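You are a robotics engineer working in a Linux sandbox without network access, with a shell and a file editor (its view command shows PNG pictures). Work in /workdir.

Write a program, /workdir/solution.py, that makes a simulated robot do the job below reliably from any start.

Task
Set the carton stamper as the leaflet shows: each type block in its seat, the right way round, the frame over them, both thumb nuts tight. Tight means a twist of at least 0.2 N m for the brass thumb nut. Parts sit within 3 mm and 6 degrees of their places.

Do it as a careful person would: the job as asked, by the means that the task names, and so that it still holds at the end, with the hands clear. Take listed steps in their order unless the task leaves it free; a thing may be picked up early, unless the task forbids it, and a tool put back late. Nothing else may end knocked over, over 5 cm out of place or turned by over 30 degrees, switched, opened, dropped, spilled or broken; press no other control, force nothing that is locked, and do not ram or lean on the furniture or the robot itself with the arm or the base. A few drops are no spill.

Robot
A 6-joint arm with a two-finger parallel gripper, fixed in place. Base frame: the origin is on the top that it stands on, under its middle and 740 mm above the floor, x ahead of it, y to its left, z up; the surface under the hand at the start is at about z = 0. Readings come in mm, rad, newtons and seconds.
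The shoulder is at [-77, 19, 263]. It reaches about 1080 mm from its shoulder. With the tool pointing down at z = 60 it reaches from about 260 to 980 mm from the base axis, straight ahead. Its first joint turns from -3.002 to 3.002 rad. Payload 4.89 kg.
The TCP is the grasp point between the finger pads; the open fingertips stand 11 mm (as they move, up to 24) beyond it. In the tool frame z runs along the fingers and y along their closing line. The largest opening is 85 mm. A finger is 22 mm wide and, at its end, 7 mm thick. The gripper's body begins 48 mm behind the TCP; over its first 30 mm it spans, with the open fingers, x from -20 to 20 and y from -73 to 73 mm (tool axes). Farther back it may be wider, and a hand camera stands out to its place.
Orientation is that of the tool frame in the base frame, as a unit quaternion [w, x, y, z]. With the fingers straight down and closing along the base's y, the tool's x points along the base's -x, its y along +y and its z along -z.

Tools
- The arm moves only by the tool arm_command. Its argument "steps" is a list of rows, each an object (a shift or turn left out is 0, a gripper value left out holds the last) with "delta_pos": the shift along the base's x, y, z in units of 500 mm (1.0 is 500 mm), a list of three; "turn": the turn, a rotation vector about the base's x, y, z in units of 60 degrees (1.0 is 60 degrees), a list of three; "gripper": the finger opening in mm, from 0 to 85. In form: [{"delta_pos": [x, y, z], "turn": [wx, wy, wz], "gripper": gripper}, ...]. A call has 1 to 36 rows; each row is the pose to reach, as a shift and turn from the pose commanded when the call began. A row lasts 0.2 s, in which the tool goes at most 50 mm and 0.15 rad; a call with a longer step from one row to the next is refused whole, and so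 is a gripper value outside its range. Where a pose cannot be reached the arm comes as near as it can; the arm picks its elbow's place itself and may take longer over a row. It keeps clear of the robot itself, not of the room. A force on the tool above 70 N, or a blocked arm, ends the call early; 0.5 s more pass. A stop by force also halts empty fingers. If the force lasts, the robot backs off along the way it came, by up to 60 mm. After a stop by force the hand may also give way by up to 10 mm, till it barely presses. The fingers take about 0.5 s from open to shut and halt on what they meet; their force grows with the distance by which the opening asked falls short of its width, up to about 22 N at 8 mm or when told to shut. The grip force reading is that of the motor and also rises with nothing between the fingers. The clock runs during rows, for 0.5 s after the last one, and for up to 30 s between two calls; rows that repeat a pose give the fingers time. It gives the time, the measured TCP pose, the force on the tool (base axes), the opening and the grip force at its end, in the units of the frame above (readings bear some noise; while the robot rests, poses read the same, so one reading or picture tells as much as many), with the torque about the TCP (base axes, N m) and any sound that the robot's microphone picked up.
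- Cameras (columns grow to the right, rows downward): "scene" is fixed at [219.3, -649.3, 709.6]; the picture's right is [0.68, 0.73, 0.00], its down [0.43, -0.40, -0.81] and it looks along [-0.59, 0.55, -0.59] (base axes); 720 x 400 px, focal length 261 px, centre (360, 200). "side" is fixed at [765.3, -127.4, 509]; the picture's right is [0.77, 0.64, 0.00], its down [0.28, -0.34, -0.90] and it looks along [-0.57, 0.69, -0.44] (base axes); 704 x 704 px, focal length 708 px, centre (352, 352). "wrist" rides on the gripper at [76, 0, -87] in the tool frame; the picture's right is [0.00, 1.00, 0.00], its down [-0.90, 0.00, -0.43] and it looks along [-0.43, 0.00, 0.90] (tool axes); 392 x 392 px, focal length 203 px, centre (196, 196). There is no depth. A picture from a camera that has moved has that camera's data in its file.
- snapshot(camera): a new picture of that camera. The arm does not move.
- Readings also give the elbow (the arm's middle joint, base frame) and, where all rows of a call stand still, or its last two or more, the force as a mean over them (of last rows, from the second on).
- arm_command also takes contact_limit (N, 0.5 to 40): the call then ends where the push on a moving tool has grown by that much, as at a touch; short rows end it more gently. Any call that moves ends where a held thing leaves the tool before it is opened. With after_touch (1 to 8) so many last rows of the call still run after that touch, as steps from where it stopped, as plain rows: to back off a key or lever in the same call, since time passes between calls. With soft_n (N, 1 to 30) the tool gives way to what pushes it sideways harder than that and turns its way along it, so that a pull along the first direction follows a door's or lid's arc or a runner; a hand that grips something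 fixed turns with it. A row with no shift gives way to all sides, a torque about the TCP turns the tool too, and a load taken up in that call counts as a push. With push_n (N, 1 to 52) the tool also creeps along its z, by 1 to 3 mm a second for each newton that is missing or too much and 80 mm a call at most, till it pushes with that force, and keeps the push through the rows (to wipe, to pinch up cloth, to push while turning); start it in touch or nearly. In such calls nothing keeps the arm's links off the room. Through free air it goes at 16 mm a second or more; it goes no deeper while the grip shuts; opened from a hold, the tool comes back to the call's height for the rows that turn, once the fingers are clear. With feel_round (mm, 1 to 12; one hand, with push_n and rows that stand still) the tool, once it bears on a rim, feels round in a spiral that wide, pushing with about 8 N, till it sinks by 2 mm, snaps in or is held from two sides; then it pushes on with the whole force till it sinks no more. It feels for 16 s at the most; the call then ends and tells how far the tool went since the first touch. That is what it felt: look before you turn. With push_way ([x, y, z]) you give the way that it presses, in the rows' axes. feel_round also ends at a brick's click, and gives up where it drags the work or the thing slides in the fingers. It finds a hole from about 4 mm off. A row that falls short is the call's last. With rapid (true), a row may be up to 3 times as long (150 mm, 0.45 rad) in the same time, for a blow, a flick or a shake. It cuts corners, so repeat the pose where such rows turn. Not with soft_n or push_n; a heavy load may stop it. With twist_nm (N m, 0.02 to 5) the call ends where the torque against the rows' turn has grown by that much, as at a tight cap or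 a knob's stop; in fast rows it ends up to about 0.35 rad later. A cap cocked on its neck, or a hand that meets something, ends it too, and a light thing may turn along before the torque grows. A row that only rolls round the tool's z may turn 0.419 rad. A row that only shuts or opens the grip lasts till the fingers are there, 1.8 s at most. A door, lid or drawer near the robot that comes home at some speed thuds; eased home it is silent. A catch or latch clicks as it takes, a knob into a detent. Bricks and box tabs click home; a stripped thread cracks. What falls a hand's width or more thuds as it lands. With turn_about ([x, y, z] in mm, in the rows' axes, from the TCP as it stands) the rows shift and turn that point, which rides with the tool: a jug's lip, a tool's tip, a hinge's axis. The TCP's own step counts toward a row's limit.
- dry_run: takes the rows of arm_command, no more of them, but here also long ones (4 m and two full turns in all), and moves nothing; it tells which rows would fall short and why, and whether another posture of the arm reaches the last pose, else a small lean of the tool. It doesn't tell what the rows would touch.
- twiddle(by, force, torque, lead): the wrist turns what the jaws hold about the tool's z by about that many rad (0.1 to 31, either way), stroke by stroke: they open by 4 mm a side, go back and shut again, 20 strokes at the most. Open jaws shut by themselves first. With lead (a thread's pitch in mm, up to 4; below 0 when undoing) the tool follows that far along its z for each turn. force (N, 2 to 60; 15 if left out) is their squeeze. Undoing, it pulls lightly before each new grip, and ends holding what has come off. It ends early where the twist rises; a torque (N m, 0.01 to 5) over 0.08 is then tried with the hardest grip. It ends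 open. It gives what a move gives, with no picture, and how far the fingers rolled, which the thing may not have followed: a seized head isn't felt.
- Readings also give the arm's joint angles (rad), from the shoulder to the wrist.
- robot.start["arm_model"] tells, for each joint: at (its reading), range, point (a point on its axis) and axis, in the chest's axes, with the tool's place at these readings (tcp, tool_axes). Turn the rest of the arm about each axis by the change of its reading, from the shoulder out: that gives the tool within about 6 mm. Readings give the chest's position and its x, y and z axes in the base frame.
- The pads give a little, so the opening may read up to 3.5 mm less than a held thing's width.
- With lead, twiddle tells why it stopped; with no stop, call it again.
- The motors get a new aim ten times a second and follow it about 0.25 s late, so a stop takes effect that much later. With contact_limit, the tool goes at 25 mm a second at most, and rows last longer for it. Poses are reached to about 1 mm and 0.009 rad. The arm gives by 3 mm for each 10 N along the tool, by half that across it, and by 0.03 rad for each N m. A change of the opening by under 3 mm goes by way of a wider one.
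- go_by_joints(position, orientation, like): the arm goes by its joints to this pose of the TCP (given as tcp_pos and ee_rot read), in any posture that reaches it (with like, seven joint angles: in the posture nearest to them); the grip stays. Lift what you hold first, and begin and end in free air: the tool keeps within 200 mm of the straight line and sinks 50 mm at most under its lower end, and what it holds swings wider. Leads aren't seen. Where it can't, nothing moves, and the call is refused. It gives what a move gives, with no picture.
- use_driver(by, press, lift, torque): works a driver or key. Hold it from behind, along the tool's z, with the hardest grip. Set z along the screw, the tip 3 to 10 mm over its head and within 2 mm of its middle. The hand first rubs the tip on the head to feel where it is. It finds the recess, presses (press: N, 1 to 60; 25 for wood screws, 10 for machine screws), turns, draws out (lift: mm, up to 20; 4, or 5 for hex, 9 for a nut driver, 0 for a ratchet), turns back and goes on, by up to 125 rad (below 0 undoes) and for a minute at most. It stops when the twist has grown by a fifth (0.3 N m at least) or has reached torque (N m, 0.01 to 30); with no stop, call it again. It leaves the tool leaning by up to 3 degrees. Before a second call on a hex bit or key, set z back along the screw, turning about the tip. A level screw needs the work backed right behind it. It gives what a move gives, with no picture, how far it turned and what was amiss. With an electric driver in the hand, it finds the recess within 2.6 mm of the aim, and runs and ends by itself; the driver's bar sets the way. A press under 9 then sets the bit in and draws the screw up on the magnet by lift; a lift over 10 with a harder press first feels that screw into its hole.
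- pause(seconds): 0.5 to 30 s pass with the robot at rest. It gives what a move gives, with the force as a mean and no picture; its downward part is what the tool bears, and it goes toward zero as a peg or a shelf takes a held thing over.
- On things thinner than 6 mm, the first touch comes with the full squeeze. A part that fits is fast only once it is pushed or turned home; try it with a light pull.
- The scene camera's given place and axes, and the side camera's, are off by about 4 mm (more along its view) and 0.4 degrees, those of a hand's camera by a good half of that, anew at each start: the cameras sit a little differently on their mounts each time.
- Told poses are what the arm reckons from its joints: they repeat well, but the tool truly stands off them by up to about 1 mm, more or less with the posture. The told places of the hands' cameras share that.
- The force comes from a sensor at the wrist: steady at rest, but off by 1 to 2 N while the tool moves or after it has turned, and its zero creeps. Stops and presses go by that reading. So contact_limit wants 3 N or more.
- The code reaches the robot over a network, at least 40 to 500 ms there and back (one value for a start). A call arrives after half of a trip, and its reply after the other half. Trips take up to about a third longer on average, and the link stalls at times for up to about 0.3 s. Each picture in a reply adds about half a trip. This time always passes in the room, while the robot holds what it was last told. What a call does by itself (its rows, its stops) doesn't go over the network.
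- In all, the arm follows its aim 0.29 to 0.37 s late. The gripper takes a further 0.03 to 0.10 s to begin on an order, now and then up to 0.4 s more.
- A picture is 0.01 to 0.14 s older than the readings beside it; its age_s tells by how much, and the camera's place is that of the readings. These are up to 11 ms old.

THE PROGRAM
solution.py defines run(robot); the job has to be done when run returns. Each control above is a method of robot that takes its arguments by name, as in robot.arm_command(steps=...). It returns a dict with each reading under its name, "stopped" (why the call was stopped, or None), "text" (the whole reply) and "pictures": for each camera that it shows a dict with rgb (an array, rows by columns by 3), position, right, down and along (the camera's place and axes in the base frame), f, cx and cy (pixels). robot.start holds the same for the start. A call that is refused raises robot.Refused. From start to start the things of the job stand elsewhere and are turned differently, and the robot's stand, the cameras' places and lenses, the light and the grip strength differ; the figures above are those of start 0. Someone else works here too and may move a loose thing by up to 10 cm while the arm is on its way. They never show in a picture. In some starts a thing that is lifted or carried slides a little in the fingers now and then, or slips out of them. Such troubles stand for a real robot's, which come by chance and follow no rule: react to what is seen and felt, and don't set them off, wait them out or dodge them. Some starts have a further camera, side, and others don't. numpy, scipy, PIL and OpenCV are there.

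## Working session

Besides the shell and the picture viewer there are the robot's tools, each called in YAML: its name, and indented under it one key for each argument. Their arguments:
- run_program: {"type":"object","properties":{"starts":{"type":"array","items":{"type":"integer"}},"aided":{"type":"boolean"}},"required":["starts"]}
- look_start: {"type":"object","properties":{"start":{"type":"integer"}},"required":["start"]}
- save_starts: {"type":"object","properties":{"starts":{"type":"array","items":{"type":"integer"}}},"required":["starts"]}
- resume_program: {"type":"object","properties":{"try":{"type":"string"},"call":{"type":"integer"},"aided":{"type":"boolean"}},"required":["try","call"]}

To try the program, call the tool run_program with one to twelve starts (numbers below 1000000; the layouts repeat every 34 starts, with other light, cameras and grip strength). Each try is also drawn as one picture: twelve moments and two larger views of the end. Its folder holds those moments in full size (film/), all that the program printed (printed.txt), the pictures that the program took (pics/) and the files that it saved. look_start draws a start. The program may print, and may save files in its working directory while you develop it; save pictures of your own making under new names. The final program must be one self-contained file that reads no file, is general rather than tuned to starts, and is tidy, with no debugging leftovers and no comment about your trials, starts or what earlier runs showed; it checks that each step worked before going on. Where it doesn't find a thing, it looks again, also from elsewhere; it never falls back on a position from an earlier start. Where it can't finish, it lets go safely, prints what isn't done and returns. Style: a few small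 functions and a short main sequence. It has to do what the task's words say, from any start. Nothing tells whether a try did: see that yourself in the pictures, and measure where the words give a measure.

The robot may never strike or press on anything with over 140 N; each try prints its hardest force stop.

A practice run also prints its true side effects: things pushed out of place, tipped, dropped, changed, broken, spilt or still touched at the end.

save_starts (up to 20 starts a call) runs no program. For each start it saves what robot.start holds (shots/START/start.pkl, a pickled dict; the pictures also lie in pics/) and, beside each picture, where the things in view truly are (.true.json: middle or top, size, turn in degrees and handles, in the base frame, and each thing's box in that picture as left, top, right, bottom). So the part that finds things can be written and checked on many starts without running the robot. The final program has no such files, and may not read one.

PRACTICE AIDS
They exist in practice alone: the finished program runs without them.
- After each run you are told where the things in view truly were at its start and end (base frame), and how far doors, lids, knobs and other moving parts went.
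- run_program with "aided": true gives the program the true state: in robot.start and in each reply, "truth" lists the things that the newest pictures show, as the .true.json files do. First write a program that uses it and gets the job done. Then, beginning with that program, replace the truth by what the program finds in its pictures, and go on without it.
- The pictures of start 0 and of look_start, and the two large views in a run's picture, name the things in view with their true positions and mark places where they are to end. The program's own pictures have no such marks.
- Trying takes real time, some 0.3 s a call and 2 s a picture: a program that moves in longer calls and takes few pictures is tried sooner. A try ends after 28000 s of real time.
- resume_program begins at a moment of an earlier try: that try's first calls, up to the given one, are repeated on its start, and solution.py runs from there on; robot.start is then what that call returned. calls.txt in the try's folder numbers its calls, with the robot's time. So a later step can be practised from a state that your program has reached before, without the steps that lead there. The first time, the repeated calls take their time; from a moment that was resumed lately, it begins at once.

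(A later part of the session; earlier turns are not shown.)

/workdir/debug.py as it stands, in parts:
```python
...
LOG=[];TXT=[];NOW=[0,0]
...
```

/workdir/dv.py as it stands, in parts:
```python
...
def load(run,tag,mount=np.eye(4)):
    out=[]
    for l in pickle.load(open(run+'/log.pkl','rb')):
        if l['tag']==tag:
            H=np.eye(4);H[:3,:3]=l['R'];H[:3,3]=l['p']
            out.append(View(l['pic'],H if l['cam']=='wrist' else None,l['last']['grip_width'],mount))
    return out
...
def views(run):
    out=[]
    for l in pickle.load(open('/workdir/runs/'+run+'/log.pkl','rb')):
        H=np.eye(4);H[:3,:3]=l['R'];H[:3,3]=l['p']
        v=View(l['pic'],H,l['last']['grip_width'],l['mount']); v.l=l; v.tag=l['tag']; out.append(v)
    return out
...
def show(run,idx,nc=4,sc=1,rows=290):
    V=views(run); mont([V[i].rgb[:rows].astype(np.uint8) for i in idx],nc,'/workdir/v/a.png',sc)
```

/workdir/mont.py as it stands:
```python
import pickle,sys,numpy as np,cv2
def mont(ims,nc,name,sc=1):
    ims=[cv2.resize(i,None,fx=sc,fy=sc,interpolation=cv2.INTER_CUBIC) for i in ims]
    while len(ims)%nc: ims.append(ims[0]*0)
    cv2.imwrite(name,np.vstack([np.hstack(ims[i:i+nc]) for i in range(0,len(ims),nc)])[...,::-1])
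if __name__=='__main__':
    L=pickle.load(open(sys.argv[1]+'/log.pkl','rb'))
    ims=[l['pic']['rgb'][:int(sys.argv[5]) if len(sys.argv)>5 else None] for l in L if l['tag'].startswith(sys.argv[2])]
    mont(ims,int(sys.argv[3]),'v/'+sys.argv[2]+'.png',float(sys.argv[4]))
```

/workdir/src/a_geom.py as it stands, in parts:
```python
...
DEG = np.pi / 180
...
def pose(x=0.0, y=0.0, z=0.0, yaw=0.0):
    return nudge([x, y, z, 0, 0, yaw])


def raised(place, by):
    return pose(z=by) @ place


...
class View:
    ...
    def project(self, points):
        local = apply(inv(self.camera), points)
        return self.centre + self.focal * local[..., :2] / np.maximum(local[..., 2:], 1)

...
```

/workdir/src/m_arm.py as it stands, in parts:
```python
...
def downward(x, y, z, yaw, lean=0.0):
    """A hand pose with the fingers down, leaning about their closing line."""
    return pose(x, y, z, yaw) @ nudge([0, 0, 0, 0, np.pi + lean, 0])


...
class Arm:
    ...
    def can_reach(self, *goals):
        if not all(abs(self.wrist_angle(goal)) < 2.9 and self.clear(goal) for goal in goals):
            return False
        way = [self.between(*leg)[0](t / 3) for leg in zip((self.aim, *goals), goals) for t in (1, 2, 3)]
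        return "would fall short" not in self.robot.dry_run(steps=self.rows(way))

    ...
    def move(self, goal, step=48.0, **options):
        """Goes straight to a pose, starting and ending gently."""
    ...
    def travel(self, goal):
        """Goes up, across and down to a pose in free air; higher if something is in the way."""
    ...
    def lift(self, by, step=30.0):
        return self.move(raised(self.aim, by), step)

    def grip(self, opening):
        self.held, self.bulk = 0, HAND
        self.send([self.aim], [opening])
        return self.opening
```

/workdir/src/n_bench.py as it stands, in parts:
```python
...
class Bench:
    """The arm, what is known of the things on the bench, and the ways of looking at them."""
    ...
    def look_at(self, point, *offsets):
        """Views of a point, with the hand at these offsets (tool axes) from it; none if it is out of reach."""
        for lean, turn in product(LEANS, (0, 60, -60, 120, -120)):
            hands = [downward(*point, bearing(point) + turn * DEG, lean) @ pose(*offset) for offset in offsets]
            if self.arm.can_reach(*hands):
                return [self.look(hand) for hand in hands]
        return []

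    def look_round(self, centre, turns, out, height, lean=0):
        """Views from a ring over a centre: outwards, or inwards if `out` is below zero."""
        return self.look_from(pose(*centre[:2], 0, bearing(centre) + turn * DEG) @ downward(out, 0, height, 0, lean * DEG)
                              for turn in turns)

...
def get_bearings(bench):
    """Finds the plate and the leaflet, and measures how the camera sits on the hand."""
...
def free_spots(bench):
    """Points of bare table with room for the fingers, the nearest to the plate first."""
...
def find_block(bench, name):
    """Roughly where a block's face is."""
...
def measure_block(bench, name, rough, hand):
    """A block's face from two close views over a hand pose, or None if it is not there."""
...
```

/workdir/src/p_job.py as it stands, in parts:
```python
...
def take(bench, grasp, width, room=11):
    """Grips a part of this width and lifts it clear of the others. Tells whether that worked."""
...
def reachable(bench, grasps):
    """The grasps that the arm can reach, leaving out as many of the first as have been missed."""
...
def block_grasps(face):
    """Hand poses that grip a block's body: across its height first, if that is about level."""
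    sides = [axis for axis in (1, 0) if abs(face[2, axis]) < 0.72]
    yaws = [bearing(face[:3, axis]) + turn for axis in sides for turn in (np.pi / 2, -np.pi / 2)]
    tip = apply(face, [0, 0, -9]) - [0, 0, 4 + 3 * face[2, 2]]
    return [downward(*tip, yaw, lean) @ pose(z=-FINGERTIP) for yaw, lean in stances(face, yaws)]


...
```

```bash
cd /workdir && cat src/n_bench.py
```

```text
# ---------------------------------------------------------------- finding things

class Bench:
    """The arm, what is known of the things on the bench, and the ways of looking at them."""

    def __init__(self, robot):
        self.arm, self.mount, self.plate = Arm(robot), np.eye(4), None
        self.overview, self.surveyed = [], 0
        self.faces = {}
        self.last_seen, self.misses = None, 0

    def look(self, hand=None):
        arm = self.arm
        if hand is not None:
            arm.travel(hand)
        view = View(arm.robot.snapshot(camera="wrist")["pictures"]["wrist"], arm.hand, arm.opening, self.mount)
        if arm.leaflet is not None:
            view.hide(arm.leaflet @ SHEET, 212, 150)
        return view

    def look_from(self, hands):
        return [self.look(hand) for hand in hands if self.arm.can_reach(hand)]

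    def look_at(self, point, *offsets):
        """Views of a point, with the hand at these offsets (tool axes) from it; none if it is out of reach."""
        for lean, turn in product(LEANS, (0, 60, -60, 120, -120)):
            hands = [downward(*point, bearing(point) + turn * DEG, lean) @ pose(*offset) for offset in offsets]
            if self.arm.can_reach(*hands):
                return [self.look(hand) for hand in hands]
        return []

    def look_round(self, centre, turns, out, height, lean=0):
        """Views from a ring over a centre: outwards, or inwards if `out` is below zero."""
        return self.look_from(pose(*centre[:2], 0, bearing(centre) + turn * DEG) @ downward(out, 0, height, 0, lean * DEG)
                              for turn in turns)

    def surveys(self):
        """The overview at hand, then new ones from other places."""
        if self.overview:
            yield self.overview
        for _ in range(3):
            shift, out, height = ((0, 170, 340), (25, 230, 360), (-25, 120, 350))[self.surveyed % 3]
            self.surveyed += 1
            self.overview = self.look_round(self.plate[:3, 3], shift + np.array([-140, -85, -30, 30, 85, 140]), out, height)
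            yield self.overview


def find_plate(bench):
    """Looks for the plate from high up, in one direction after another."""
    here, yaw = bench.arm.aim[:3, 3] * [1, 1, 0], yaw_of(bench.arm.aim)
    here *= min(1, 500 / norm(here))
    for height, turn in product((420, 540), range(0, 360, 60)):
        for view in bench.look_from([downward(*here[:2], height, yaw + turn * DEG)]):
            place, match = PLATE.search([view], here, 600, 10, 24)
            views = bench.look_at(place[:3, 3], (0, 0, -340)) if match > 0.45 else []
            if views:
                place = PLATE.search(views, place[:3, 3], 120, 5, 60)[0]
                place, share = fit_edges(views, place, PLATE_EDGES, UPRIGHT, OFF_STEEL)
                front, back = (mosaic(views, yellowness, apply(place, grid(35, 1, 1, 12) + [0, y, 0])).mean()
                               for y in (-58.5, 58.5))
                if share > 0.4 and abs(front - back) > 0.25:
                    return pose(*place[:2, 3], 0, yaw_of(place) + np.pi * (back > front))
    raise Unfinished("the stamp plate was not found")


def find_leaflet(bench):
    views, centre = [], bench.plate[:3, 3]
    for turns in ((-140, -50, 40, 130), (-95, -5, 85)):
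        views += bench.look_round(centre, turns, 60, 420, -22)
        place, match = LEAFLET.search(views, centre, 600, 15, 48)
        if match > 0.5:
            return LEAFLET.search(views, place[:3, 3], 30, 4, 180)[0]
    raise Unfinished("the leaflet, which the hand must keep clear of, was not found")


def calibrate(views, plate):
    """The plate's pose and the camera's error on its mount, from views of the plate's outline."""
    def errors(trial):
        for view in views:
            view.camera = view.told @ nudge(trial[6:])
        return edge_errors(views, matches, plate @ nudge(trial[:6]))
    change = np.zeros(12)
    for reach in (10, 6, 4, 2, 2):
        matches = [match_edges(view, plate @ nudge(change[:6]), PLATE_EDGES, reach, OFF_STEEL) for view in views]
        change = solve(errors, [9, 9, 0, 0, 0, 0.1, 3, 3, 4, 0.01, 0.01, 0.01], change, reach / 4)
        errors(change)
    return plate @ nudge(change[:6]), nudge(change[6:]), edge_share(views, matches, plate @ nudge(change[:6]))


def get_bearings(bench):
    """Finds the plate and the leaflet, and measures how the camera sits on the hand."""
    bench.arm.lift(max(0, 420 - bench.arm.aim[2, 3]))
    for shift in (0, 20, -20):
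        bench.plate = find_plate(bench)
        bench.arm.leaflet = find_leaflet(bench)
        views = bench.look_round(bench.plate[:3, 3], shift + np.array([110, -10, -130]), 40, 130)
        views += bench.look_round(bench.plate[:3, 3], shift + np.array([-70, 50]), 95, 150)
        if len(views) > 2:
            plate, mount, share = calibrate(views, bench.plate)
            if share > 0.65:
                bench.plate, bench.mount = plate, mount
                return
    raise Unfinished("the camera could not be checked against the plate")


def track_plate(bench, hand):
    """Measures the plate anew with the hand turned as in a pose given in the plate's frame."""
    for _ in range(3):
        view = bench.look(bench.plate @ downward(0, 0, 115, yaw_of(hand)) @ pose(25))
        place, share = fit_edges([view], bench.plate, PLATE_EDGES, FLAT, OFF_STEEL)
        log('plate', desc(inv(bench.plate) @ place), share)
        if share > 0.5:
            bench.plate = place
            return
        dbg('plate lost')
        bench.plate, bench.overview, bench.faces = find_plate(bench), [], {}
    raise Unfinished("the stamp plate could not be measured")


def free_spots(bench):
    """Points of bare table with room for the fingers, the nearest to the plate first."""
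    overview, points = next(bench.surveys()), bench.plate[:3, 3] + grid(330, 330, 3)
    away = norm(points - bench.plate[:3, 3], axis=-1)
    colour = mosaic(overview, blueness, points)
    table = np.median(colour[(away > 125) & (away < 160)])
    bare = (abs(colour - table) < 0.13) & (mosaic(overview, bright_red, points + [0, 0, 32]) < 0.08)
    room = 3 * ndimage.distance_transform_edt(ndimage.median_filter(bare, 3))
    points, cost = points[::8, ::8], (away + 15 * (70 - room).clip(0))[::8, ::8]
    return points[cost < 700][np.argsort(cost[cost < 700])]


def read_type(view, spot):
    """The upright block that a view shows near a spot: its name, its face's pose and the match."""
    return best((name, *face.fit([view], face.search([view], spot, 14, 1.0, 24)[0], FLAT))
                for name, face in TYPE.items())


def unread(bench, spot):
    return all(norm(spot - face[:3, 3]) > (22 if name == "arrows" else 14) for name, face in bench.faces.items())


def read_from_above(bench, near):
    """Notes the blocks that stand round a point."""
    near = np.array([*near[:2], 36])
    for view in bench.look_at(near, (-50, 0, -135)):
        for spot in spots([view], bright_red, near, 100, 0.06)[:14]:
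            name, face, match = read_type(view, spot) if unread(bench, spot) else (None, None, 0)
            if match > 0.87:
                bench.faces.setdefault(name, face)


def read_from_sides(bench, name, near):
    """Notes a block that has tumbled near a point."""
    bench.arm.grip(85)
    views = bench.look_round(near, range(-165, 160, 45), -70, 130, -20)
    points = np.array([grid(120, 120, 2, z) for z in range(6, 80, 2)]) + near * [1, 1, 0]
    reds = [sample(ndimage.gaussian_filter(bright_red(v.rgb) * v.clear, 4), v.project(points)) for v in views]
    face, match = best(TYPE[name].tumble([views[i - 1], views[i]], spot) for i in range(len(views))
                       for spot in [p for p in peaks(points, np.sqrt(reds[i - 1] * reds[i]), 9, 0.03) if unread(bench, p)][:4])
    dbg('sides', name, match, face is not None and desc(face))
    if match > 0.8:
        bench.faces[name] = face


def block_leads(bench):
    """Places to look for a block: where it was last, then the red spots of ever new overviews."""
    if bench.last_seen is not None:
        yield read_from_above, bench.last_seen
        yield read_from_sides, bench.last_seen
    for overview in bench.surveys():
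        places = spots(overview, bright_red, bench.plate[:3, 3] + [0, 0, 36], 550, 0.04)[:14]
        yield from ((way, place) for way in (read_from_above, read_from_sides) for place in places if unread(bench, place))
        bench.faces.clear()


def find_block(bench, name):
    """Roughly where a block's face is."""
    leads = block_leads(bench)
    while name not in bench.faces:
        way, place = next(leads, (None, None))
        if way is None:
            raise Unfinished(f"type block {name} was not found")
        way(bench, place) if way is read_from_above else way(bench, name, place)
    return bench.faces.pop(name)


def measure_block(bench, name, rough, hand):
    """A block's face from two close views over a hand pose, or None if it is not there."""
    views = bench.look_from([hand @ pose(-70, 0, -62), hand @ pose(z=-45)])
    if not views:
        return None
    read, face, _ = read_type(views[0], rough[:3, 3])
    if name == "O" and apart(face, rough)[1] > np.pi / 2:
        face = face @ pose(yaw=np.pi)
    upright = TYPE[name].fit(views, face, UPRIGHT)[0]
    leaning, match = best(TYPE[name].fit(views, start, FREE) for start in (upright, rough))
    log('block', name, read, desc(leaning), match)
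    if match < 0.85 or read != name and tilt_of(leaning) < 10 * DEG:
        return None
    return upright if tilt_of(leaning) < 10 * DEG else leaning


def measure_frame(bench, near):
    """The frame's pose if it lies near a point, else None."""
    near = np.array([*near[:2], 22])
    views = bench.look_at(near, (-40, 45, -150), (-40, -45, -150))
    if not views:
        return None
    starts = [FRAME.search(views, near, 60, 3, 120)[0], raised(bench.plate, SEATED_FRAME)]
    place, share = best(fit_edges(views, start, FRAME_EDGES, [4, 4, 6, 0.1, 0.1, 0.05]) for start in starts)
    log('frame', desc(place), share)
    return place if share > 0.45 else None


def find_frame(bench):
    searched = (FRAME.search(views, bench.plate[:3, 3] + [0, 0, 22], 450, 7)[0][:3, 3] for views in bench.surveys())
    for near in chain([bench.last_seen], searched):
        if near is not None and (place := measure_frame(bench, near)) is not None:
            return place
    raise Unfinished("the clamping frame was not found")


def measure_nut(bench, near):
    """The pose of a nut's top if one lies near a point, else None."""
    views = bench.look_at(near, (-95, 70, -85), (-95, -70, -85), (0, 0, -75))
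    if not views:
        return None
    top = best(NUT.search(views, np.array([*near[:2], z]), 25, 1.0, 1) for z in range(12, 60, 4))[0]
    upright = NUT.fit(views, top, UPRIGHT)[0]
    tilts = [(0, 0)] + [(0.6 * np.cos(a), 0.6 * np.sin(a)) for a in np.arange(6) * 60 * DEG]
    top, match = best(NUT.fit(views, upright @ nudge([0, 0, -4, *tilt, 0]) @ pose(z=4), FREE) for tilt in tilts)
    log('nut', desc(top), match)
    if match < 0.8:
        return None
    return upright if tilt_of(top) < 7 * DEG else top


def find_nut(bench, taken):
    """A nut other than those on the studs that are taken."""
    yellow = (spot for views in bench.surveys()
              for spot in spots(views, yellowness, bench.plate[:3, 3] + [0, 0, 20], 550, 0.25)[:8])
    for near in chain([] if bench.last_seen is None else [bench.last_seen], yellow):
        x, y, _ = apply(inv(bench.plate), near)
        on_strip = abs(x) < 48 and abs(y + 58) < 8
        if not on_strip and all(np.hypot(x - stud, y) > 25 for stud in taken):
            if (top := measure_nut(bench, near)) is not None:
                return top
    raise Unfinished("a thumb nut was not found")
```

```bash
cd /workdir && cat src/p_job.py; cat debug.py mk.sh rep.sh ed.py dv.py
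```

```text
# ---------------------------------------------------------------- handling parts

def let_go(bench, by=8):
    arm = bench.arm
    bench.last_seen = apply(arm.hand, [0, 0, 16])
    arm.grip(arm.opening + by)
    arm.move(arm.aim @ pose(z=-20), 8)
    arm.lift(max(25, 85 - arm.aim[2, 3]))


def take(bench, grasp, width, room=11):
    """Grips a part of this width and lifts it clear of the others. Tells whether that worked."""
    arm = bench.arm
    arm.grip(width + room)
    arm.travel(grasp @ pose(z=-45))
    short = arm.touch(grasp)
    if short > 1:
        arm.lift(1.5)
    if short < 4 and abs(arm.grip(0) - width) < min(3.5, width / 2):
        arm.held = arm.opening
        return True
    dbg('not taken', short, arm.opening)
    bench.misses += 1
    let_go(bench, width + room - arm.opening)
    return False


def reachable(bench, grasps):
    """The grasps that the arm can reach, leaving out as many of the first as have been missed."""
    fit = (grasp for grasp in grasps if bench.arm.can_reach(grasp @ pose(z=-45), grasp))
    options = list(islice(fit, bench.misses + 2))
    if not options:
        raise Unfinished("a part is out of reach")
    return options[bench.misses % len(options):]


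def stances(part, yaws):
    """Yaws and leans for gripping a part: first leaning as it does, then upright, then any."""
    leaning = [(yaw, np.clip(lean_of(part[:3, 2], yaw), LEANS.min(), LEANS.max())) for yaw in yaws[:2]]
    return leaning * int(tilt_of(part) > 25 * DEG) + [(yaw, lean) for lean in LEANS for yaw in yaws]


def set_aside(bench, part):
    """Stands the gripped part on bare table, as upright as the hand can turn it, for a better grip."""
    arm = bench.arm
    yaw = yaw_of(arm.hand)
    lean = wrap(lean_of(-arm.hand[:3, 2], yaw) - lean_of(part[:3, 2], yaw))
    lean = np.clip(lean, -38 * DEG, 38 * DEG) * (abs(lean) < 78 * DEG)
    arm.lift(max(25, 92 - arm.aim[2, 3]))
    for spot, side in product(free_spots(bench)[:40], (-1, 1)):
        hand = downward(*spot[:2], 0, bearing(spot) + side * np.copysign(np.pi / 2, arm.wrist), lean) @ pose(z=-FINGERTIP)
        if arm.can_reach(raised(hand, 70), hand, downward(*spot[:2], 25, yaw_of(hand))):
            arm.travel(raised(hand, 70))
            arm.touch(hand, 3)
            dbg('set aside', desc(arm.hand))
            return let_go(bench, 12)
    raise Unfinished("there is no room to set a part down")


def insert(arm, goal):
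    """Lowers a held part into its place, feeling round for it if it stops too high."""
    for reach in (3, 5):
        if arm.touch(raised(goal, -2)) > 4.5:
            log("feel from", desc(inv(goal) @ arm.hand))
            arm.send([arm.aim] * 2, push_n=6, feel_round=reach)
        log('inserted', desc(inv(goal) @ arm.hand))
        if arm.hand[2, 3] < goal[2, 3] + 4:
            return
        if reach == 3:
            arm.lift(5)
            arm.move(raised(goal, arm.aim[2, 3] - goal[2, 3]))


def sits(place, seats, distance, angle):
    return place is not None and any(np.less(apart(place, seat), (distance, angle * DEG)).all() for seat in seats)


# ---------------------------------------------------------------- the steps; each is one attempt and tells if it is done

def block_grasps(face):
    """Hand poses that grip a block's body: across its height first, if that is about level."""
    sides = [axis for axis in (1, 0) if abs(face[2, axis]) < 0.72]
    yaws = [bearing(face[:3, axis]) + turn for axis in sides for turn in (np.pi / 2, -np.pi / 2)]
    tip = apply(face, [0, 0, -9]) - [0, 0, 4 + 3 * face[2, 2]]
    return [downward(*tip, yaw, lean) @ pose(z=-FINGERTIP) for yaw, lean in stances(face, yaws)]


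def block_seats(name):
    return [pose(*SEATS[name], SEATED_FACE, turn) for turn in ((0, np.pi) if name == "O" else (0,))]


def seat_block(bench, name, seat, hold):
    """Carries the gripped block to its seat, allowing for how far it has slid down in the fingers."""
    arm = bench.arm
    arm.lift(max(25, 95 - arm.aim[2, 3]))
    track_plate(bench, seat @ hold)
    view = bench.look(raised(bench.plate @ seat @ hold, 45))
    face = arm.hand @ inv(hold)
    slid, match = best(TYPE[name].fit([view], raised(face, -by), [0, 0.3, 3, 0, 0, 0.02]) for by in (0, 4, 8))
    slide = np.clip(face[2, 3] - slid[2, 3], 0, 12) * (match > 0.7)
    log('slide', face[2, 3] - slid[2, 3], match)
    insert(arm, raised(bench.plate @ seat @ hold, slide))
    let_go(bench)


def set_block(bench, name):
    arm = bench.arm
    rough = face = find_block(bench, name)
    holds = [inv(rough) @ grasp for grasp in reachable(bench, block_grasps(rough))]
    holds.sort(key=lambda h: norm(apply(rough @ h, [76, 0, 0]) - bench.plate[:3, 3]))
    direct = ((hold, seat) for hold, seat in product(holds, block_seats(name))
              if abs(hold[0, 0]) > 0.999 and arm.can_reach(bench.plate @ seat @ hold))
    hold, seat = next(direct, (holds[0], None))
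    width = 27 if abs(hold[1, 1]) > 0.7 else 53 if name == "arrows" else 24
    if tilt_of(rough) < 35 * DEG:
        arm.grip(width + 11)
        face = measure_block(bench, name, rough, rough @ hold)
        if face is None:
            dbg('block gone', name)
            bench.last_seen, bench.overview = rough[:3, 3], []
            return False
        if apart(face, rough)[1] > 9 * DEG:
            bench.faces[name] = face
            return False
    if not take(bench, face @ hold, width, 11 if tilt_of(face) < DEG else 16):
        return False
    if seat is None or tilt_of(face) > DEG:
        set_aside(bench, face)
        return False
    hold[[0, 2], 3] = (inv(face) @ arm.hand @ pose(z=20))[[0, 2], 3] + [0, 20]
    seat_block(bench, name, seat, hold)
    face = measure_block(bench, name, bench.plate @ seat, bench.plate @ seat @ hold)
    if face is not None:
        bench.faces[name] = face
        log('check', name, desc(inv(bench.plate @ seat) @ face))
    return sits(face, [bench.plate @ seat], 2.7, 5)


def lower_frame(bench, seat, hold):
    """Lowers the held frame over the studs, after looking how it hangs in the fingers."""
    arm = bench.arm
    tab = pose(0, np.copysign(52, hold[1, 3]), 7)
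    edges = FRAME_EDGES - [*tab[:3, 3], 0, 0, 0, 0]
    arm.travel(raised(bench.plate @ seat @ hold, 55))
    for height in (35, 24, 24, 24):
        view = bench.look()
        starts = [arm.hand @ inv(hold) @ tab @ nudge([0, 0, z, 0, pitch * DEG, 0]) for z in (0, -5) for pitch in (0, 8, -8, 16, -16)]
        place, share = best(fit_edges([view], start, edges, [3, 0.5, 3, 0.03, 0.1, 0.01]) for start in starts)
        log('frame in hand', desc(inv(starts[0]) @ place), share)
        if share > 0.4:
            hold = tab @ inv(place) @ arm.hand
        arm.move(raised(bench.plate @ seat @ hold, height), 10)
        if height < 30:
            left = arm.touch(bench.plate @ seat @ hold)
            log('frame left', left)
            if left < 13:
                return
            arm.lift(10)
    insert(arm, bench.plate @ seat @ hold)


def set_frame(bench):
    arm = bench.arm
    frame, seats = find_frame(bench), [pose(z=SEATED_FRAME, yaw=turn) for turn in (0, np.pi)]
    if sits(frame, bench.plate @ seats, 2.7, 2.5):
        return True
    holds = [downward(0, y, 1 + 11 * abs(np.sin(lean)), turn, lean) @ pose(z=-FINGERTIP)
             for lean, y, turn in product(LEANS, (52, -52)[::1 - 2 * (bench.misses % 2)], (0, np.pi))]
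    ways = ((hold, seat) for hold in holds if arm.can_reach(raised(frame @ hold, 65), frame @ hold)
            for seat in sorted(seats, key=lambda s: apart(bench.plate @ s, frame)[1]) if arm.can_reach(bench.plate @ seat @ hold))
    hold, seat = next(ways, (None, None))
    if hold is None:
        raise Unfinished("the frame is out of reach")
    track_plate(bench, seat @ hold)
    if take(bench, frame @ hold, 4, 12):
        hold = inv(frame) @ arm.hand
        arm.bulk = np.vstack([HAND, np.insert(apply(inv(hold), grid(100, 50, 50).reshape(-1, 3)), 3, 10, axis=1)])
        arm.lift(65, 15)
        lower_frame(bench, seat, hold)
        let_go(bench, 4)
        bench.last_seen = bench.plate[:3, 3]
    return False


def nut_grasps(bench, top):
    """Hand poses that grip a nut's head: along its level line, or where the ground beside it is most even."""
    centre = apply(top, [0, 0, -4.5])
    yaws = bearing(centre) + DEG * np.array([0, 30, -30, 60, -60, 90, -90, 120, -120])
    if tilt_of(top) > DEG:
        yaws = bearing(top[:3, 2]) + DEG * np.array([0, 180, 20, -20])
    else:
        view, pads = bench.look(), np.vstack([grid(12, 6, 2, -6) + [0, y, 0] for y in (22, -22)])
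        ground = mosaic([view], blueness, np.array([apply(pose(*centre, yaw), pads) for yaw in yaws]))
        uneven = (abs(ground - np.median(ground)) > 0.12).mean((1, 2))
        yaws = yaws[np.argsort(uneven + 0.002 * np.arange(len(yaws)))][:max(4, (uneven < uneven.min() + 0.03).sum())]
    return [downward(*centre, yaw, lean) @ pose(13 * lean, 0, -20.5) for yaw, lean in stances(top, yaws)]


def pull_tight(arm, end, idle):
    """Turns the gripped nut on in small steps, up to a pose. Lets go, and gives the twist that it bore."""
    while arm.twist - idle < TWIST + 0.06 and wrap(yaw_of(arm.aim) - yaw_of(end)) > 0:
        arm.send([arm.aim @ pose(yaw=1.2 * DEG)])
        log('  pull', arm.twist - idle, arm.opening)
    borne = arm.twist
    arm.grip(31)
    log('  borne', borne - arm.twist)
    return borne - arm.twist


def screw_down(arm, grasp, rise):
    """Runs a nut down by its rise in short strokes that keep the fingers off the blocks. Tells if it is tight."""
    arm.grip(31)
    arm.travel(raised(grasp, 35))
    if arm.touch(raised(grasp, rise)) > 3:
        return False
    idle = arm.twist
    for stroke in range(int(9 * rise) + 25):
        left = max(0, rise - stroke / 9)
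        turned = [raised(grasp, left) @ pose(yaw=angle * DEG) for angle in np.linspace(-20, 20, 5 if left > 1.2 else 13)]
        arm.send([arm.aim, raised(grasp, left)] + turned[:1] * 3, [31] * 4 + [0])
        closed = arm.twist - idle
        free = arm.twist - idle < 0.15 and arm.send(turned[1:], twist_nm=0.15) and arm.twist - idle < 0.15
        log('stroke', stroke, free, closed, arm.twist - idle, arm.opening, arm.last['contact_force'])
        if arm.opening < 20:
            return False
        if not free:
            if pull_tight(arm, turned[-1] @ pose(yaw=6 * DEG), idle) > TWIST:
                return True
            idle = arm.twist
            arm.move(raised(grasp, left))
    return False


def set_nut(bench, stud):
    arm = bench.arm
    top = find_nut(bench, STUDS[:STUDS.index(stud)])
    seated = pose(stud, 0, SEATED_NUT)
    hand = min((seated @ downward(0, 0, 16, turn) for turn in (0, np.pi)), key=lambda h: abs(arm.wrist_angle(bench.plate @ h)))
    x, y, rise = apply(inv(bench.plate @ seated), top[:3, 3])
    if np.hypot(x, y) < 3 and rise < 8.5 and tilt_of(top) < DEG:
        track_plate(bench, hand)
        tight = screw_down(arm, bench.plate @ hand, max(0, rise))
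        let_go(bench, 31 - arm.opening)
        track_plate(bench, hand)
        top = measure_nut(bench, (bench.plate @ seated)[:3, 3])
        log('nut done', tight, top is not None and desc(inv(bench.plate @ seated) @ top))
        return tight and top is not None and tilt_of(top) < DEG and apart(top, bench.plate @ seated)[0] < 2.7
    grasp = reachable(bench, nut_grasps(bench, top))[0]
    if not take(bench, grasp, 25, 12):
        return False
    if tilt_of(top) > DEG or grasp[2, 2] > -0.999:
        set_aside(bench, top)
        return False
    goal = raised(hand, STARTED_NUT - SEATED_NUT) @ pose(-apply(inv(arm.hand), top[:3, 3])[0])
    arm.lift(max(25, 85 - arm.aim[2, 3]))
    track_plate(bench, hand)
    arm.travel(raised(bench.plate @ goal, 25))
    insert(arm, bench.plate @ goal)
    let_go(bench, 31 - arm.opening)
    return False


def carry_out(bench, what, step, *arguments):
    """Repeats a step till it is seen to be done."""
    bench.last_seen, bench.misses = None, 0
    for _ in range(14):
        log('--', what)
        try:
            if step(bench, *arguments):
                return
        except Slipped:
            dbg('slipped', what, desc(bench.arm.hand))
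            bench.last_seen, bench.overview = np.array([*bench.arm.hand[:2, 3], 20]), []
    raise Unfinished(f"{what} would not go into its place")


def withdraw(bench):
    """Puts down whatever is still held and takes the hand clear."""
    arm = bench.arm
    with suppress(Slipped):
        if arm.held:
            arm.touch(raised(arm.aim, FINGERTIP - arm.aim[2, 3]))
            let_go(bench)
    arm.lift(max(0, 220 - arm.aim[2, 3]))


def run(robot):
    bench = Bench(robot)
    steps = [(f"type block {name}", set_block, name) for name in SEATS] + [("the frame", set_frame)]
    steps += [(f"the {which} thumb nut", set_nut, stud) for which, stud in zip(("first", "second"), STUDS)]
    try:
        get_bearings(bench)
        while steps:
            carry_out(bench, *steps[0])
            steps.pop(0)
    except (Unfinished, robot.Refused) as trouble:
        print(f"Stopped, as {trouble}. Not done: {', '.join(step[0] for step in steps)}.")
    withdraw(bench)


import pickle, sys, traceback
np.set_printoptions(suppress=True,linewidth=200,precision=2)
LOG=[];TXT=[];NOW=[0,0]
def desc(T):
    e=Rotation.from_matrix(T[:3,:3]).as_euler('ZYX',degrees=True)
    return f'{T[:3,3].round(1)} y{e[0]:.1f} p{e[1]:.1f} r{e[2]:.1f}'
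def log(*a):
    TXT.append(f'{NOW[0]:.0f}s v{len(LOG)} '+' '.join(f'{x:.2f}' if isinstance(x,(float,np.floating)) else str(x) for x in a))
def dbg(*a):
    log('!!',*a)
_note=Arm.note
def note(self,reply):
    self.last=reply; NOW[0]=reply['time_s']
    t=reply.get('text','')
    if reply.get('stopped') and not any(k in reply['stopped'] for k in ('as was asked','amount asked','it sank')): log('STOP',reply['stopped'])
    for k in reply:
        if 'sound' in k or 'heard' in k or 'felt' in k or 'feel' in k: log(k,reply[k])
    if 'out of reach' in t: dbg('out of reach',reply['tcp_pos'])
    return _note(self,reply)
Arm.note=note
class Spy:
    def __init__(s,r): s.r=r
    def __getattr__(s,k): return getattr(s.r,k)
    def snapshot(s,**k):
        rep=s.r.snapshot(**k); f=sys._getframe(1); b=f.f_locals['self']; names=[]
        while f: names.append(f.f_code.co_name); f=f.f_back
        tag=[n for n in names if not n.startswith(('look','<'))][0]
        LOG.append(dict(tag=tag,cam='wrist',pic=rep['pictures']['wrist'],p=b.arm.hand[:3,3].copy(),R=b.arm.hand[:3,:3].copy(),truth=rep.get('truth'),mount=b.mount,plate=b.plate,leaflet=b.arm.leaflet,t=NOW[0],last=dict(grip_width=b.arm.opening)))
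        return rep
_run=run
def run(robot):
    try: _run(Spy(robot))
    except Exception: print(traceback.format_exc()[-600:])
    finally:
        pickle.dump(LOG,open('log.pkl','wb')); open('log.txt','w').write('\n'.join(TXT)+'\n')
cd /workdir; cat src/*.py debug.py $1 > solution.py; python3 -m py_compile solution.py
for d in /workdir/runs/$1_start*; do echo "== ${d##*start} feel $(grep -c 'feel from' $d/log.txt) strokes $(grep -c stroke $d/log.txt) tries $(grep -c -- ' -- ' $d/log.txt) borne $(grep borne $d/log.txt | awk '{printf "%s ",$4}') left $(grep 'frame left' $d/log.txt | awk '{printf "%s ",$5}')"; grep -E '!!|STOP' $d/log.txt | grep -v 'left the tool' | tr -s ' ' | cut -c1-${2:-90}; done
def sub(f,*pairs):
    s=open(f).read()
    for a,b in pairs:
        assert a in s,(f,a)
        s=s.replace(a,b)
    open(f,'w').write(s)
def cut(f,a,b,new):
    s=open(f).read(); i=s.index(a); j=s.index(b,i+1) if b else len(s)
    open(f,'w').write(s[:i]+new+s[j:])
A,B,C,M,N,P=['/workdir/src/'+x+'.py' for x in 'a_geom b_edges c_parts m_arm n_bench p_job'.split()]
import glob,pickle
for f in sorted(glob.glob('/workdir/src/*.py')): exec(open(f).read())
from mont import mont
def load(run,tag,mount=np.eye(4)):
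    out=[]
    for l in pickle.load(open(run+'/log.pkl','rb')):
        if l['tag']==tag:
            H=np.eye(4);H[:3,:3]=l['R'];H[:3,3]=l['p']
            out.append(View(l['pic'],H if l['cam']=='wrist' else None,l['last']['grip_width'],mount))
    return out
def draw(v,T,M,sc=2):
    im=cv2.resize(v.rgb.clip(0,255).astype(np.uint8),None,fx=sc,fy=sc,interpolation=cv2.INTER_CUBIC)
    for p in v.project(apply(T,M[:,:3])): cv2.circle(im,tuple(int(x) for x in (p+.5)*sc),sc//4,(255,0,0),-1)
    return im
def desc(T):
    e=Rotation.from_matrix(T[:3,:3]).as_euler('ZYX',degrees=True)
    return f'{T[:3,3].round(2)} yaw {e[0]:.2f} pitch {e[1]:.2f} roll {e[2]:.2f}'
np.set_printoptions(suppress=True,linewidth=200)
def views(run):
    out=[]
    for l in pickle.load(open('/workdir/runs/'+run+'/log.pkl','rb')):
        H=np.eye(4);H[:3,:3]=l['R'];H[:3,3]=l['p']
        v=View(l['pic'],H,l['last']['grip_width'],l['mount']); v.l=l; v.tag=l['tag']; out.append(v)
    return out
def tr(v,name): return [(t['centre'],t['yaw'],t['tilt']) for t in v.l['truth'] or [] if name in t['name']]
def show(run,idx,nc=4,sc=1,rows=290):
    V=views(run); mont([V[i].rgb[:rows].astype(np.uint8) for i in idx],nc,'/workdir/v/a.png',sc)
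```

```bash
cd /workdir && cat > t16.py <<'E'
from dv import *
for run in ('017_start11','017_start14'):
    V=views(run)
    print(run,[(i,v.tag) for i,v in enumerate(V) if v.tag.startswith('read_from_s')][:16])
V=views('017_start11')
show('017_start11',list(range(28,40)))
E
python3 t16.py; grep -n -A12 slipped runs/017_start11/log.txt | cut -c1-140 | head -40
```

```text
017_start11 [(29, 'read_from_sides'), (30, 'read_from_sides'), (31, 'read_from_sides'), (32, 'read_from_sides'), (33, 'read_from_sides'), (34, 'read_from_sides'), (35, 'read_from_sides'), (36, 'read_from_sides'), (41, 'read_from_sides'), (42, 'read_from_sides'), (43, 'read_from_sides'), (44, 'read_from_sides'), (45, 'read_from_sides'), (46, 'read_from_sides'), (47, 'read_from_sides'), (48, 'read_from_sides')]
017_start14 [(60, 'read_from_sides'), (61, 'read_from_sides'), (62, 'read_from_sides'), (63, 'read_from_sides'), (64, 'read_from_sides'), (65, 'read_from_sides')]
11:171s v28 !! slipped type block O [369.9 458.2 115.1] y0.3 p0.2 r-180.0
12-171s v28 -- type block O
13-211s v37 !! sides O 0.39 [294.3 485.5  33. ] y-99.0 p46.1 r94.8
14-284s v49 !! sides O 0.38 [295.2 485.7  32.7] y-102.5 p-46.3 r113.0
15-379s v66 !! sides O 0.37 [295.2 484.2  33.1] y-96.3 p39.3 r112.4
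16-470s v83 !! sides O 0.41 [294.5 485.4  32.8] y90.5 p-48.5 r-104.9
```

View /workdir/v/a.png

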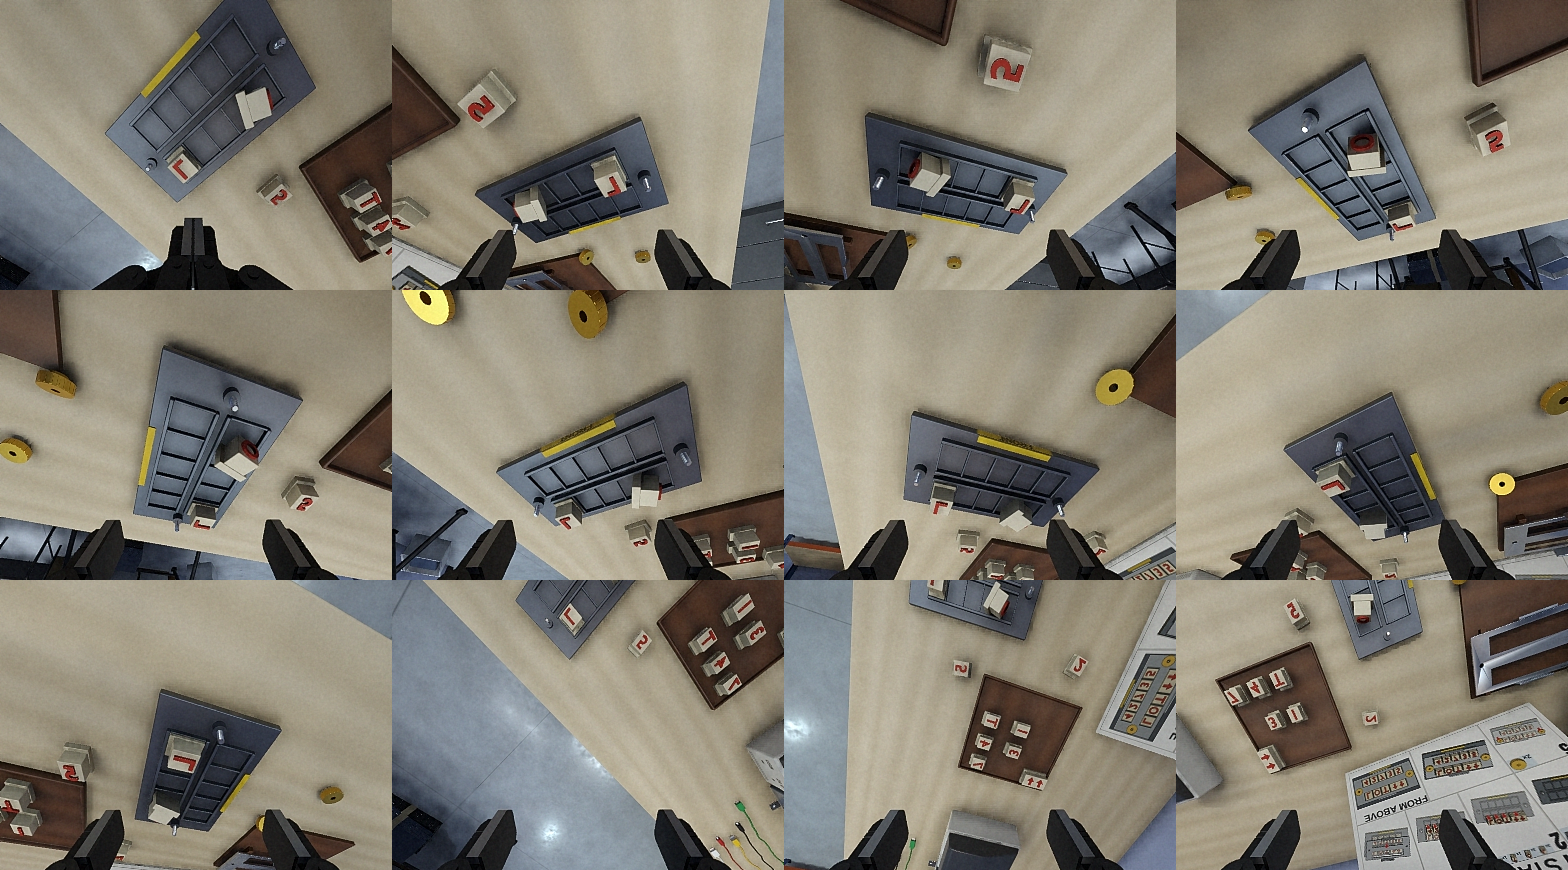

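```bash
cd /workdir && cat > t16.py <<'E'
from dv import *
V=views('017_start11')
ims=[]
for i in list(range(29,37))+list(range(41,49)):
    v=V[i]; p=v.project(np.array([300,483,32.])).astype(int)
    im=np.pad(v.rgb,((200,200),(200,200),(0,0)))[p[1]+160:p[1]+240,p[0]+160:p[0]+240]
    ims.append(cv2.resize(im.astype(np.uint8),None,fx=3,fy=3,interpolation=cv2.INTER_CUBIC))
mont(ims,6,'v/a.png',1)
print([t for t in V[31].l['truth'] if ' O' in t['name'] or '_O' in t['name']])
show
E
python3 t16.py
```

```text
[]
```

View /workdir/v/a.png

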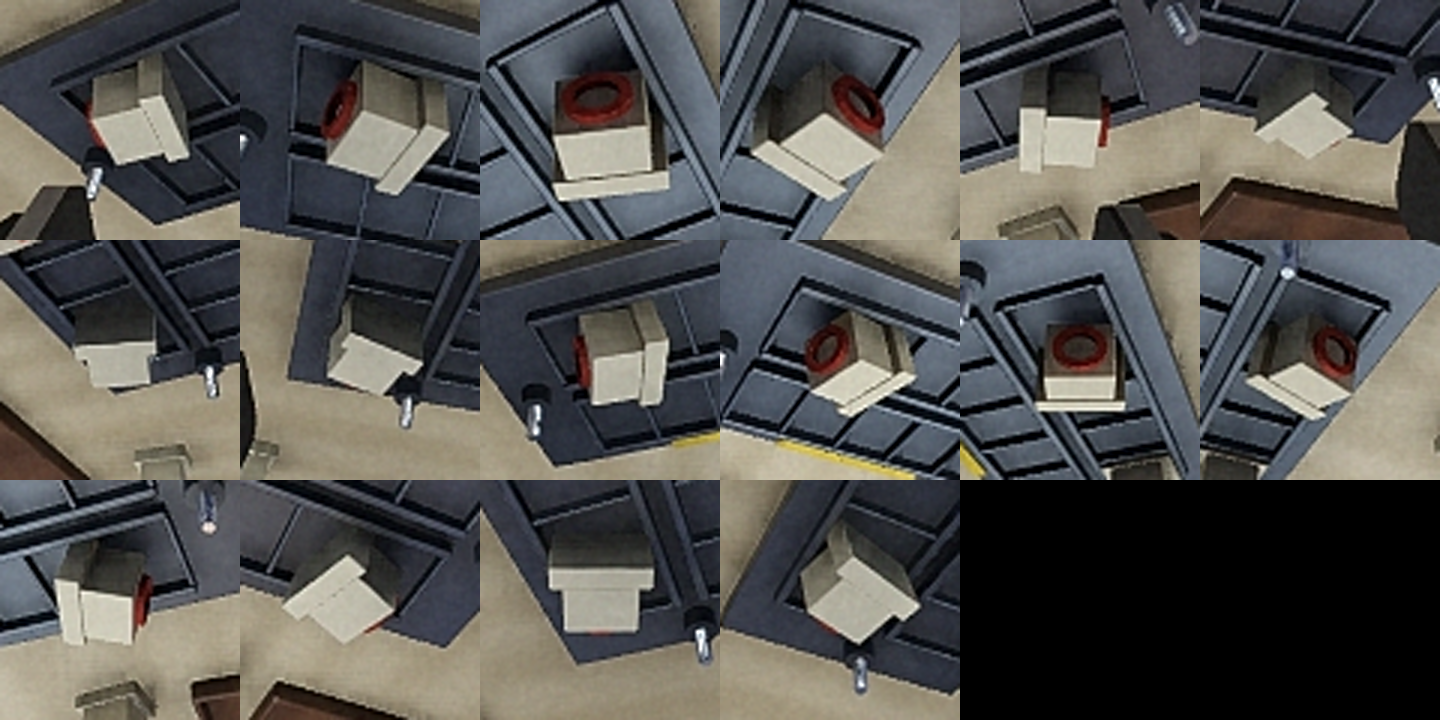

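```bash
cd /workdir && cat > t16.py <<'E'
from dv import *
V=views('017_start11')
print([t for t in V[31].l['truth'] if t.get('tilt',0)>20])
print([t['name'] for t in V[38].l['truth']])
ims=[cv2.resize(np.array(pickle.load(open(f'shots/{s}/start.pkl','rb'))['pictures']['wrist']['rgb'])[:280],None,fx=.45,fy=.45,interpolation=cv2.INTER_AREA) for s in range(34)]
mont(ims,9,'v/a.png',1)
E
python3 t16.py; cat exp.py | head -40
```

```text
[{'name': 'letter o block', 'centre': [306.0, 482.0, 28.0], 'size': [26.0, 36.0, 31.0], 'yaw': -16.0, 'tilt': 78, 'foot_top_z': [12.0, 44.0]}, {'name': 'brass thumb nut', 'centre': [302.0, 315.0, 10.0], 'size': [26.0, 26.0, 13.0], 'yaw': 109.0, 'tilt': 45, 'foot_top_z': [-6.0, 27.0]}]
['steel stamp plate', 'arrows block', 'letter t block', 'letter o block', 'letter l block', 'figure five block', 'figure three block', 'figure seven block', 'figure two block', 'figure four block', 'silver clamping frame', 'brass thumb nut', 'brass thumb nut', 'figure one block', 'wooden type tray', 'thermal printer']
def _run(robot):
    a=Arm(robot); a.aim=downward(*a.hand[:3,3],yaw_of(a.hand)); g=raised(a.aim,51-a.aim[2,3])
    for dx,dy in [(x,0) for x in (2,1,.5,0,-.5,-1,-1.5,-2,-2.5,-3,-4)]+[(-1.2,y) for y in (-3,-2,-1.5,-1,1,1.5,2,3)]:
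        h=g@pose(dx,dy)
        a.move(raised(h,10)); r0=robot.pause(seconds=.5)
        left=a.touch(raised(h,-1.5))-1.5
        a.lift(-1.8); r=robot.pause(seconds=.5)
        F=h[:3,:3].T@(np.array(r['contact_force'])-r0['contact_force']); M=h[:3,:3].T@(np.array(r['ft_torque'])-r0['ft_torque'])
        print(dx,dy,round(left,1),(inv(g)@a.hand)[:3,3].round(1),F.round(1),M.round(3))
        a.lift(12-left)
```

View /workdir/v/a.png

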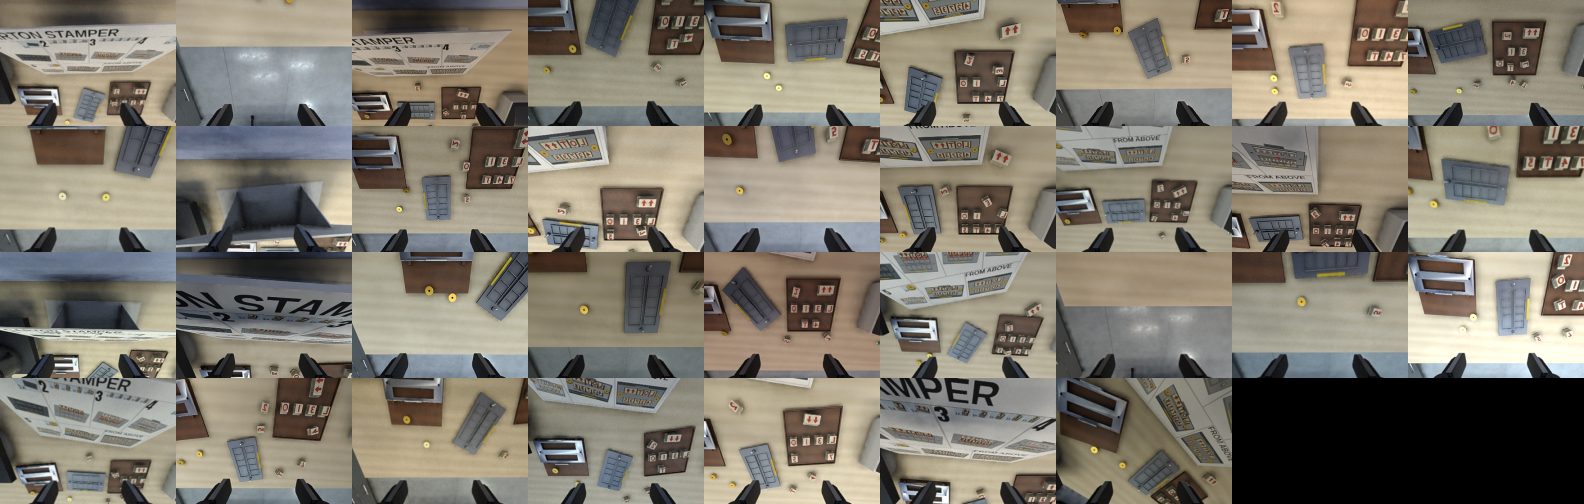

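```bash
cd /workdir && cat > exp.py <<'E'
NAMES={'L':'letter l','O':'letter o','T':'letter t','arrows':'arrows','4':'four','2':'two','7':'seven','3':'three','5':'five'}
def ring_far(bench,p): return bench.look_round(p, range(-165, 160, 45), -70, 130, -20)
def ring_near(bench,p): return bench.look_round(p, range(-165, 160, 45), -40, 110, -15)
def above(bench,p): return bench.look_at(np.array([*p[:2],36]),(-50,0,-135))
def _run(robot):
    bench=Bench(robot); arm=bench.arm; get_bearings(bench); rng=np.random.default_rng(int(abs(bench.plate[0,3])*10))
    for k,name in enumerate(['arrows','L','T','4','2','7','5']):
      try:
        bench.last_seen=None
        rough=find_block(bench,name); hold=inv(rough)@reachable(bench,block_grasps(rough))[0]
        arm.grip(38); face=measure_block(bench,name,rough,rough@hold)
        if face is None or not take(bench,face@hold,27): continue
        arm.lift(90)
        for _ in range(30):
            p=[bench.plate[:3,3]+rng.uniform(-60,60,3),face[:3,3]+rng.uniform(-25,25,3),free_spots(bench)[rng.integers(20)]][k%3]
            h=downward(*p[:2],85 if k%3<2 else 60,rng.uniform(-3.14,3.14),rng.uniform(50,65)*DEG)@pose(yaw=rng.choice([0,1.2,-1.2]))
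            if arm.can_reach(raised(h,70),h): break
        arm.travel(raised(h,70)); arm.move(h); arm.grip(70); arm.lift(80); arm.grip(85)
        above(bench,p); ring_far(bench,p)
        t=[t for l in LOG[-6:] for t in l['truth'] if NAMES[name] in t['name']][-1]
        print(name,k%3,t['centre'],t['tilt'],round(norm(t['centre'][:2]-p[:2])))
        n=len(LOG)
        if t['tilt']>8: ring_near(bench,np.array(t['centre'])+rng.uniform(-12,12,3))
        for l in LOG:
            if 'name' not in l: l['name']=name; l['t']=t; l['drop']=p
      except (Slipped,Unfinished) as e: print(name,repr(e)); arm.grip(60); arm.lift(40)
E
sh mk.sh exp.py
```

```text
(no output)
```

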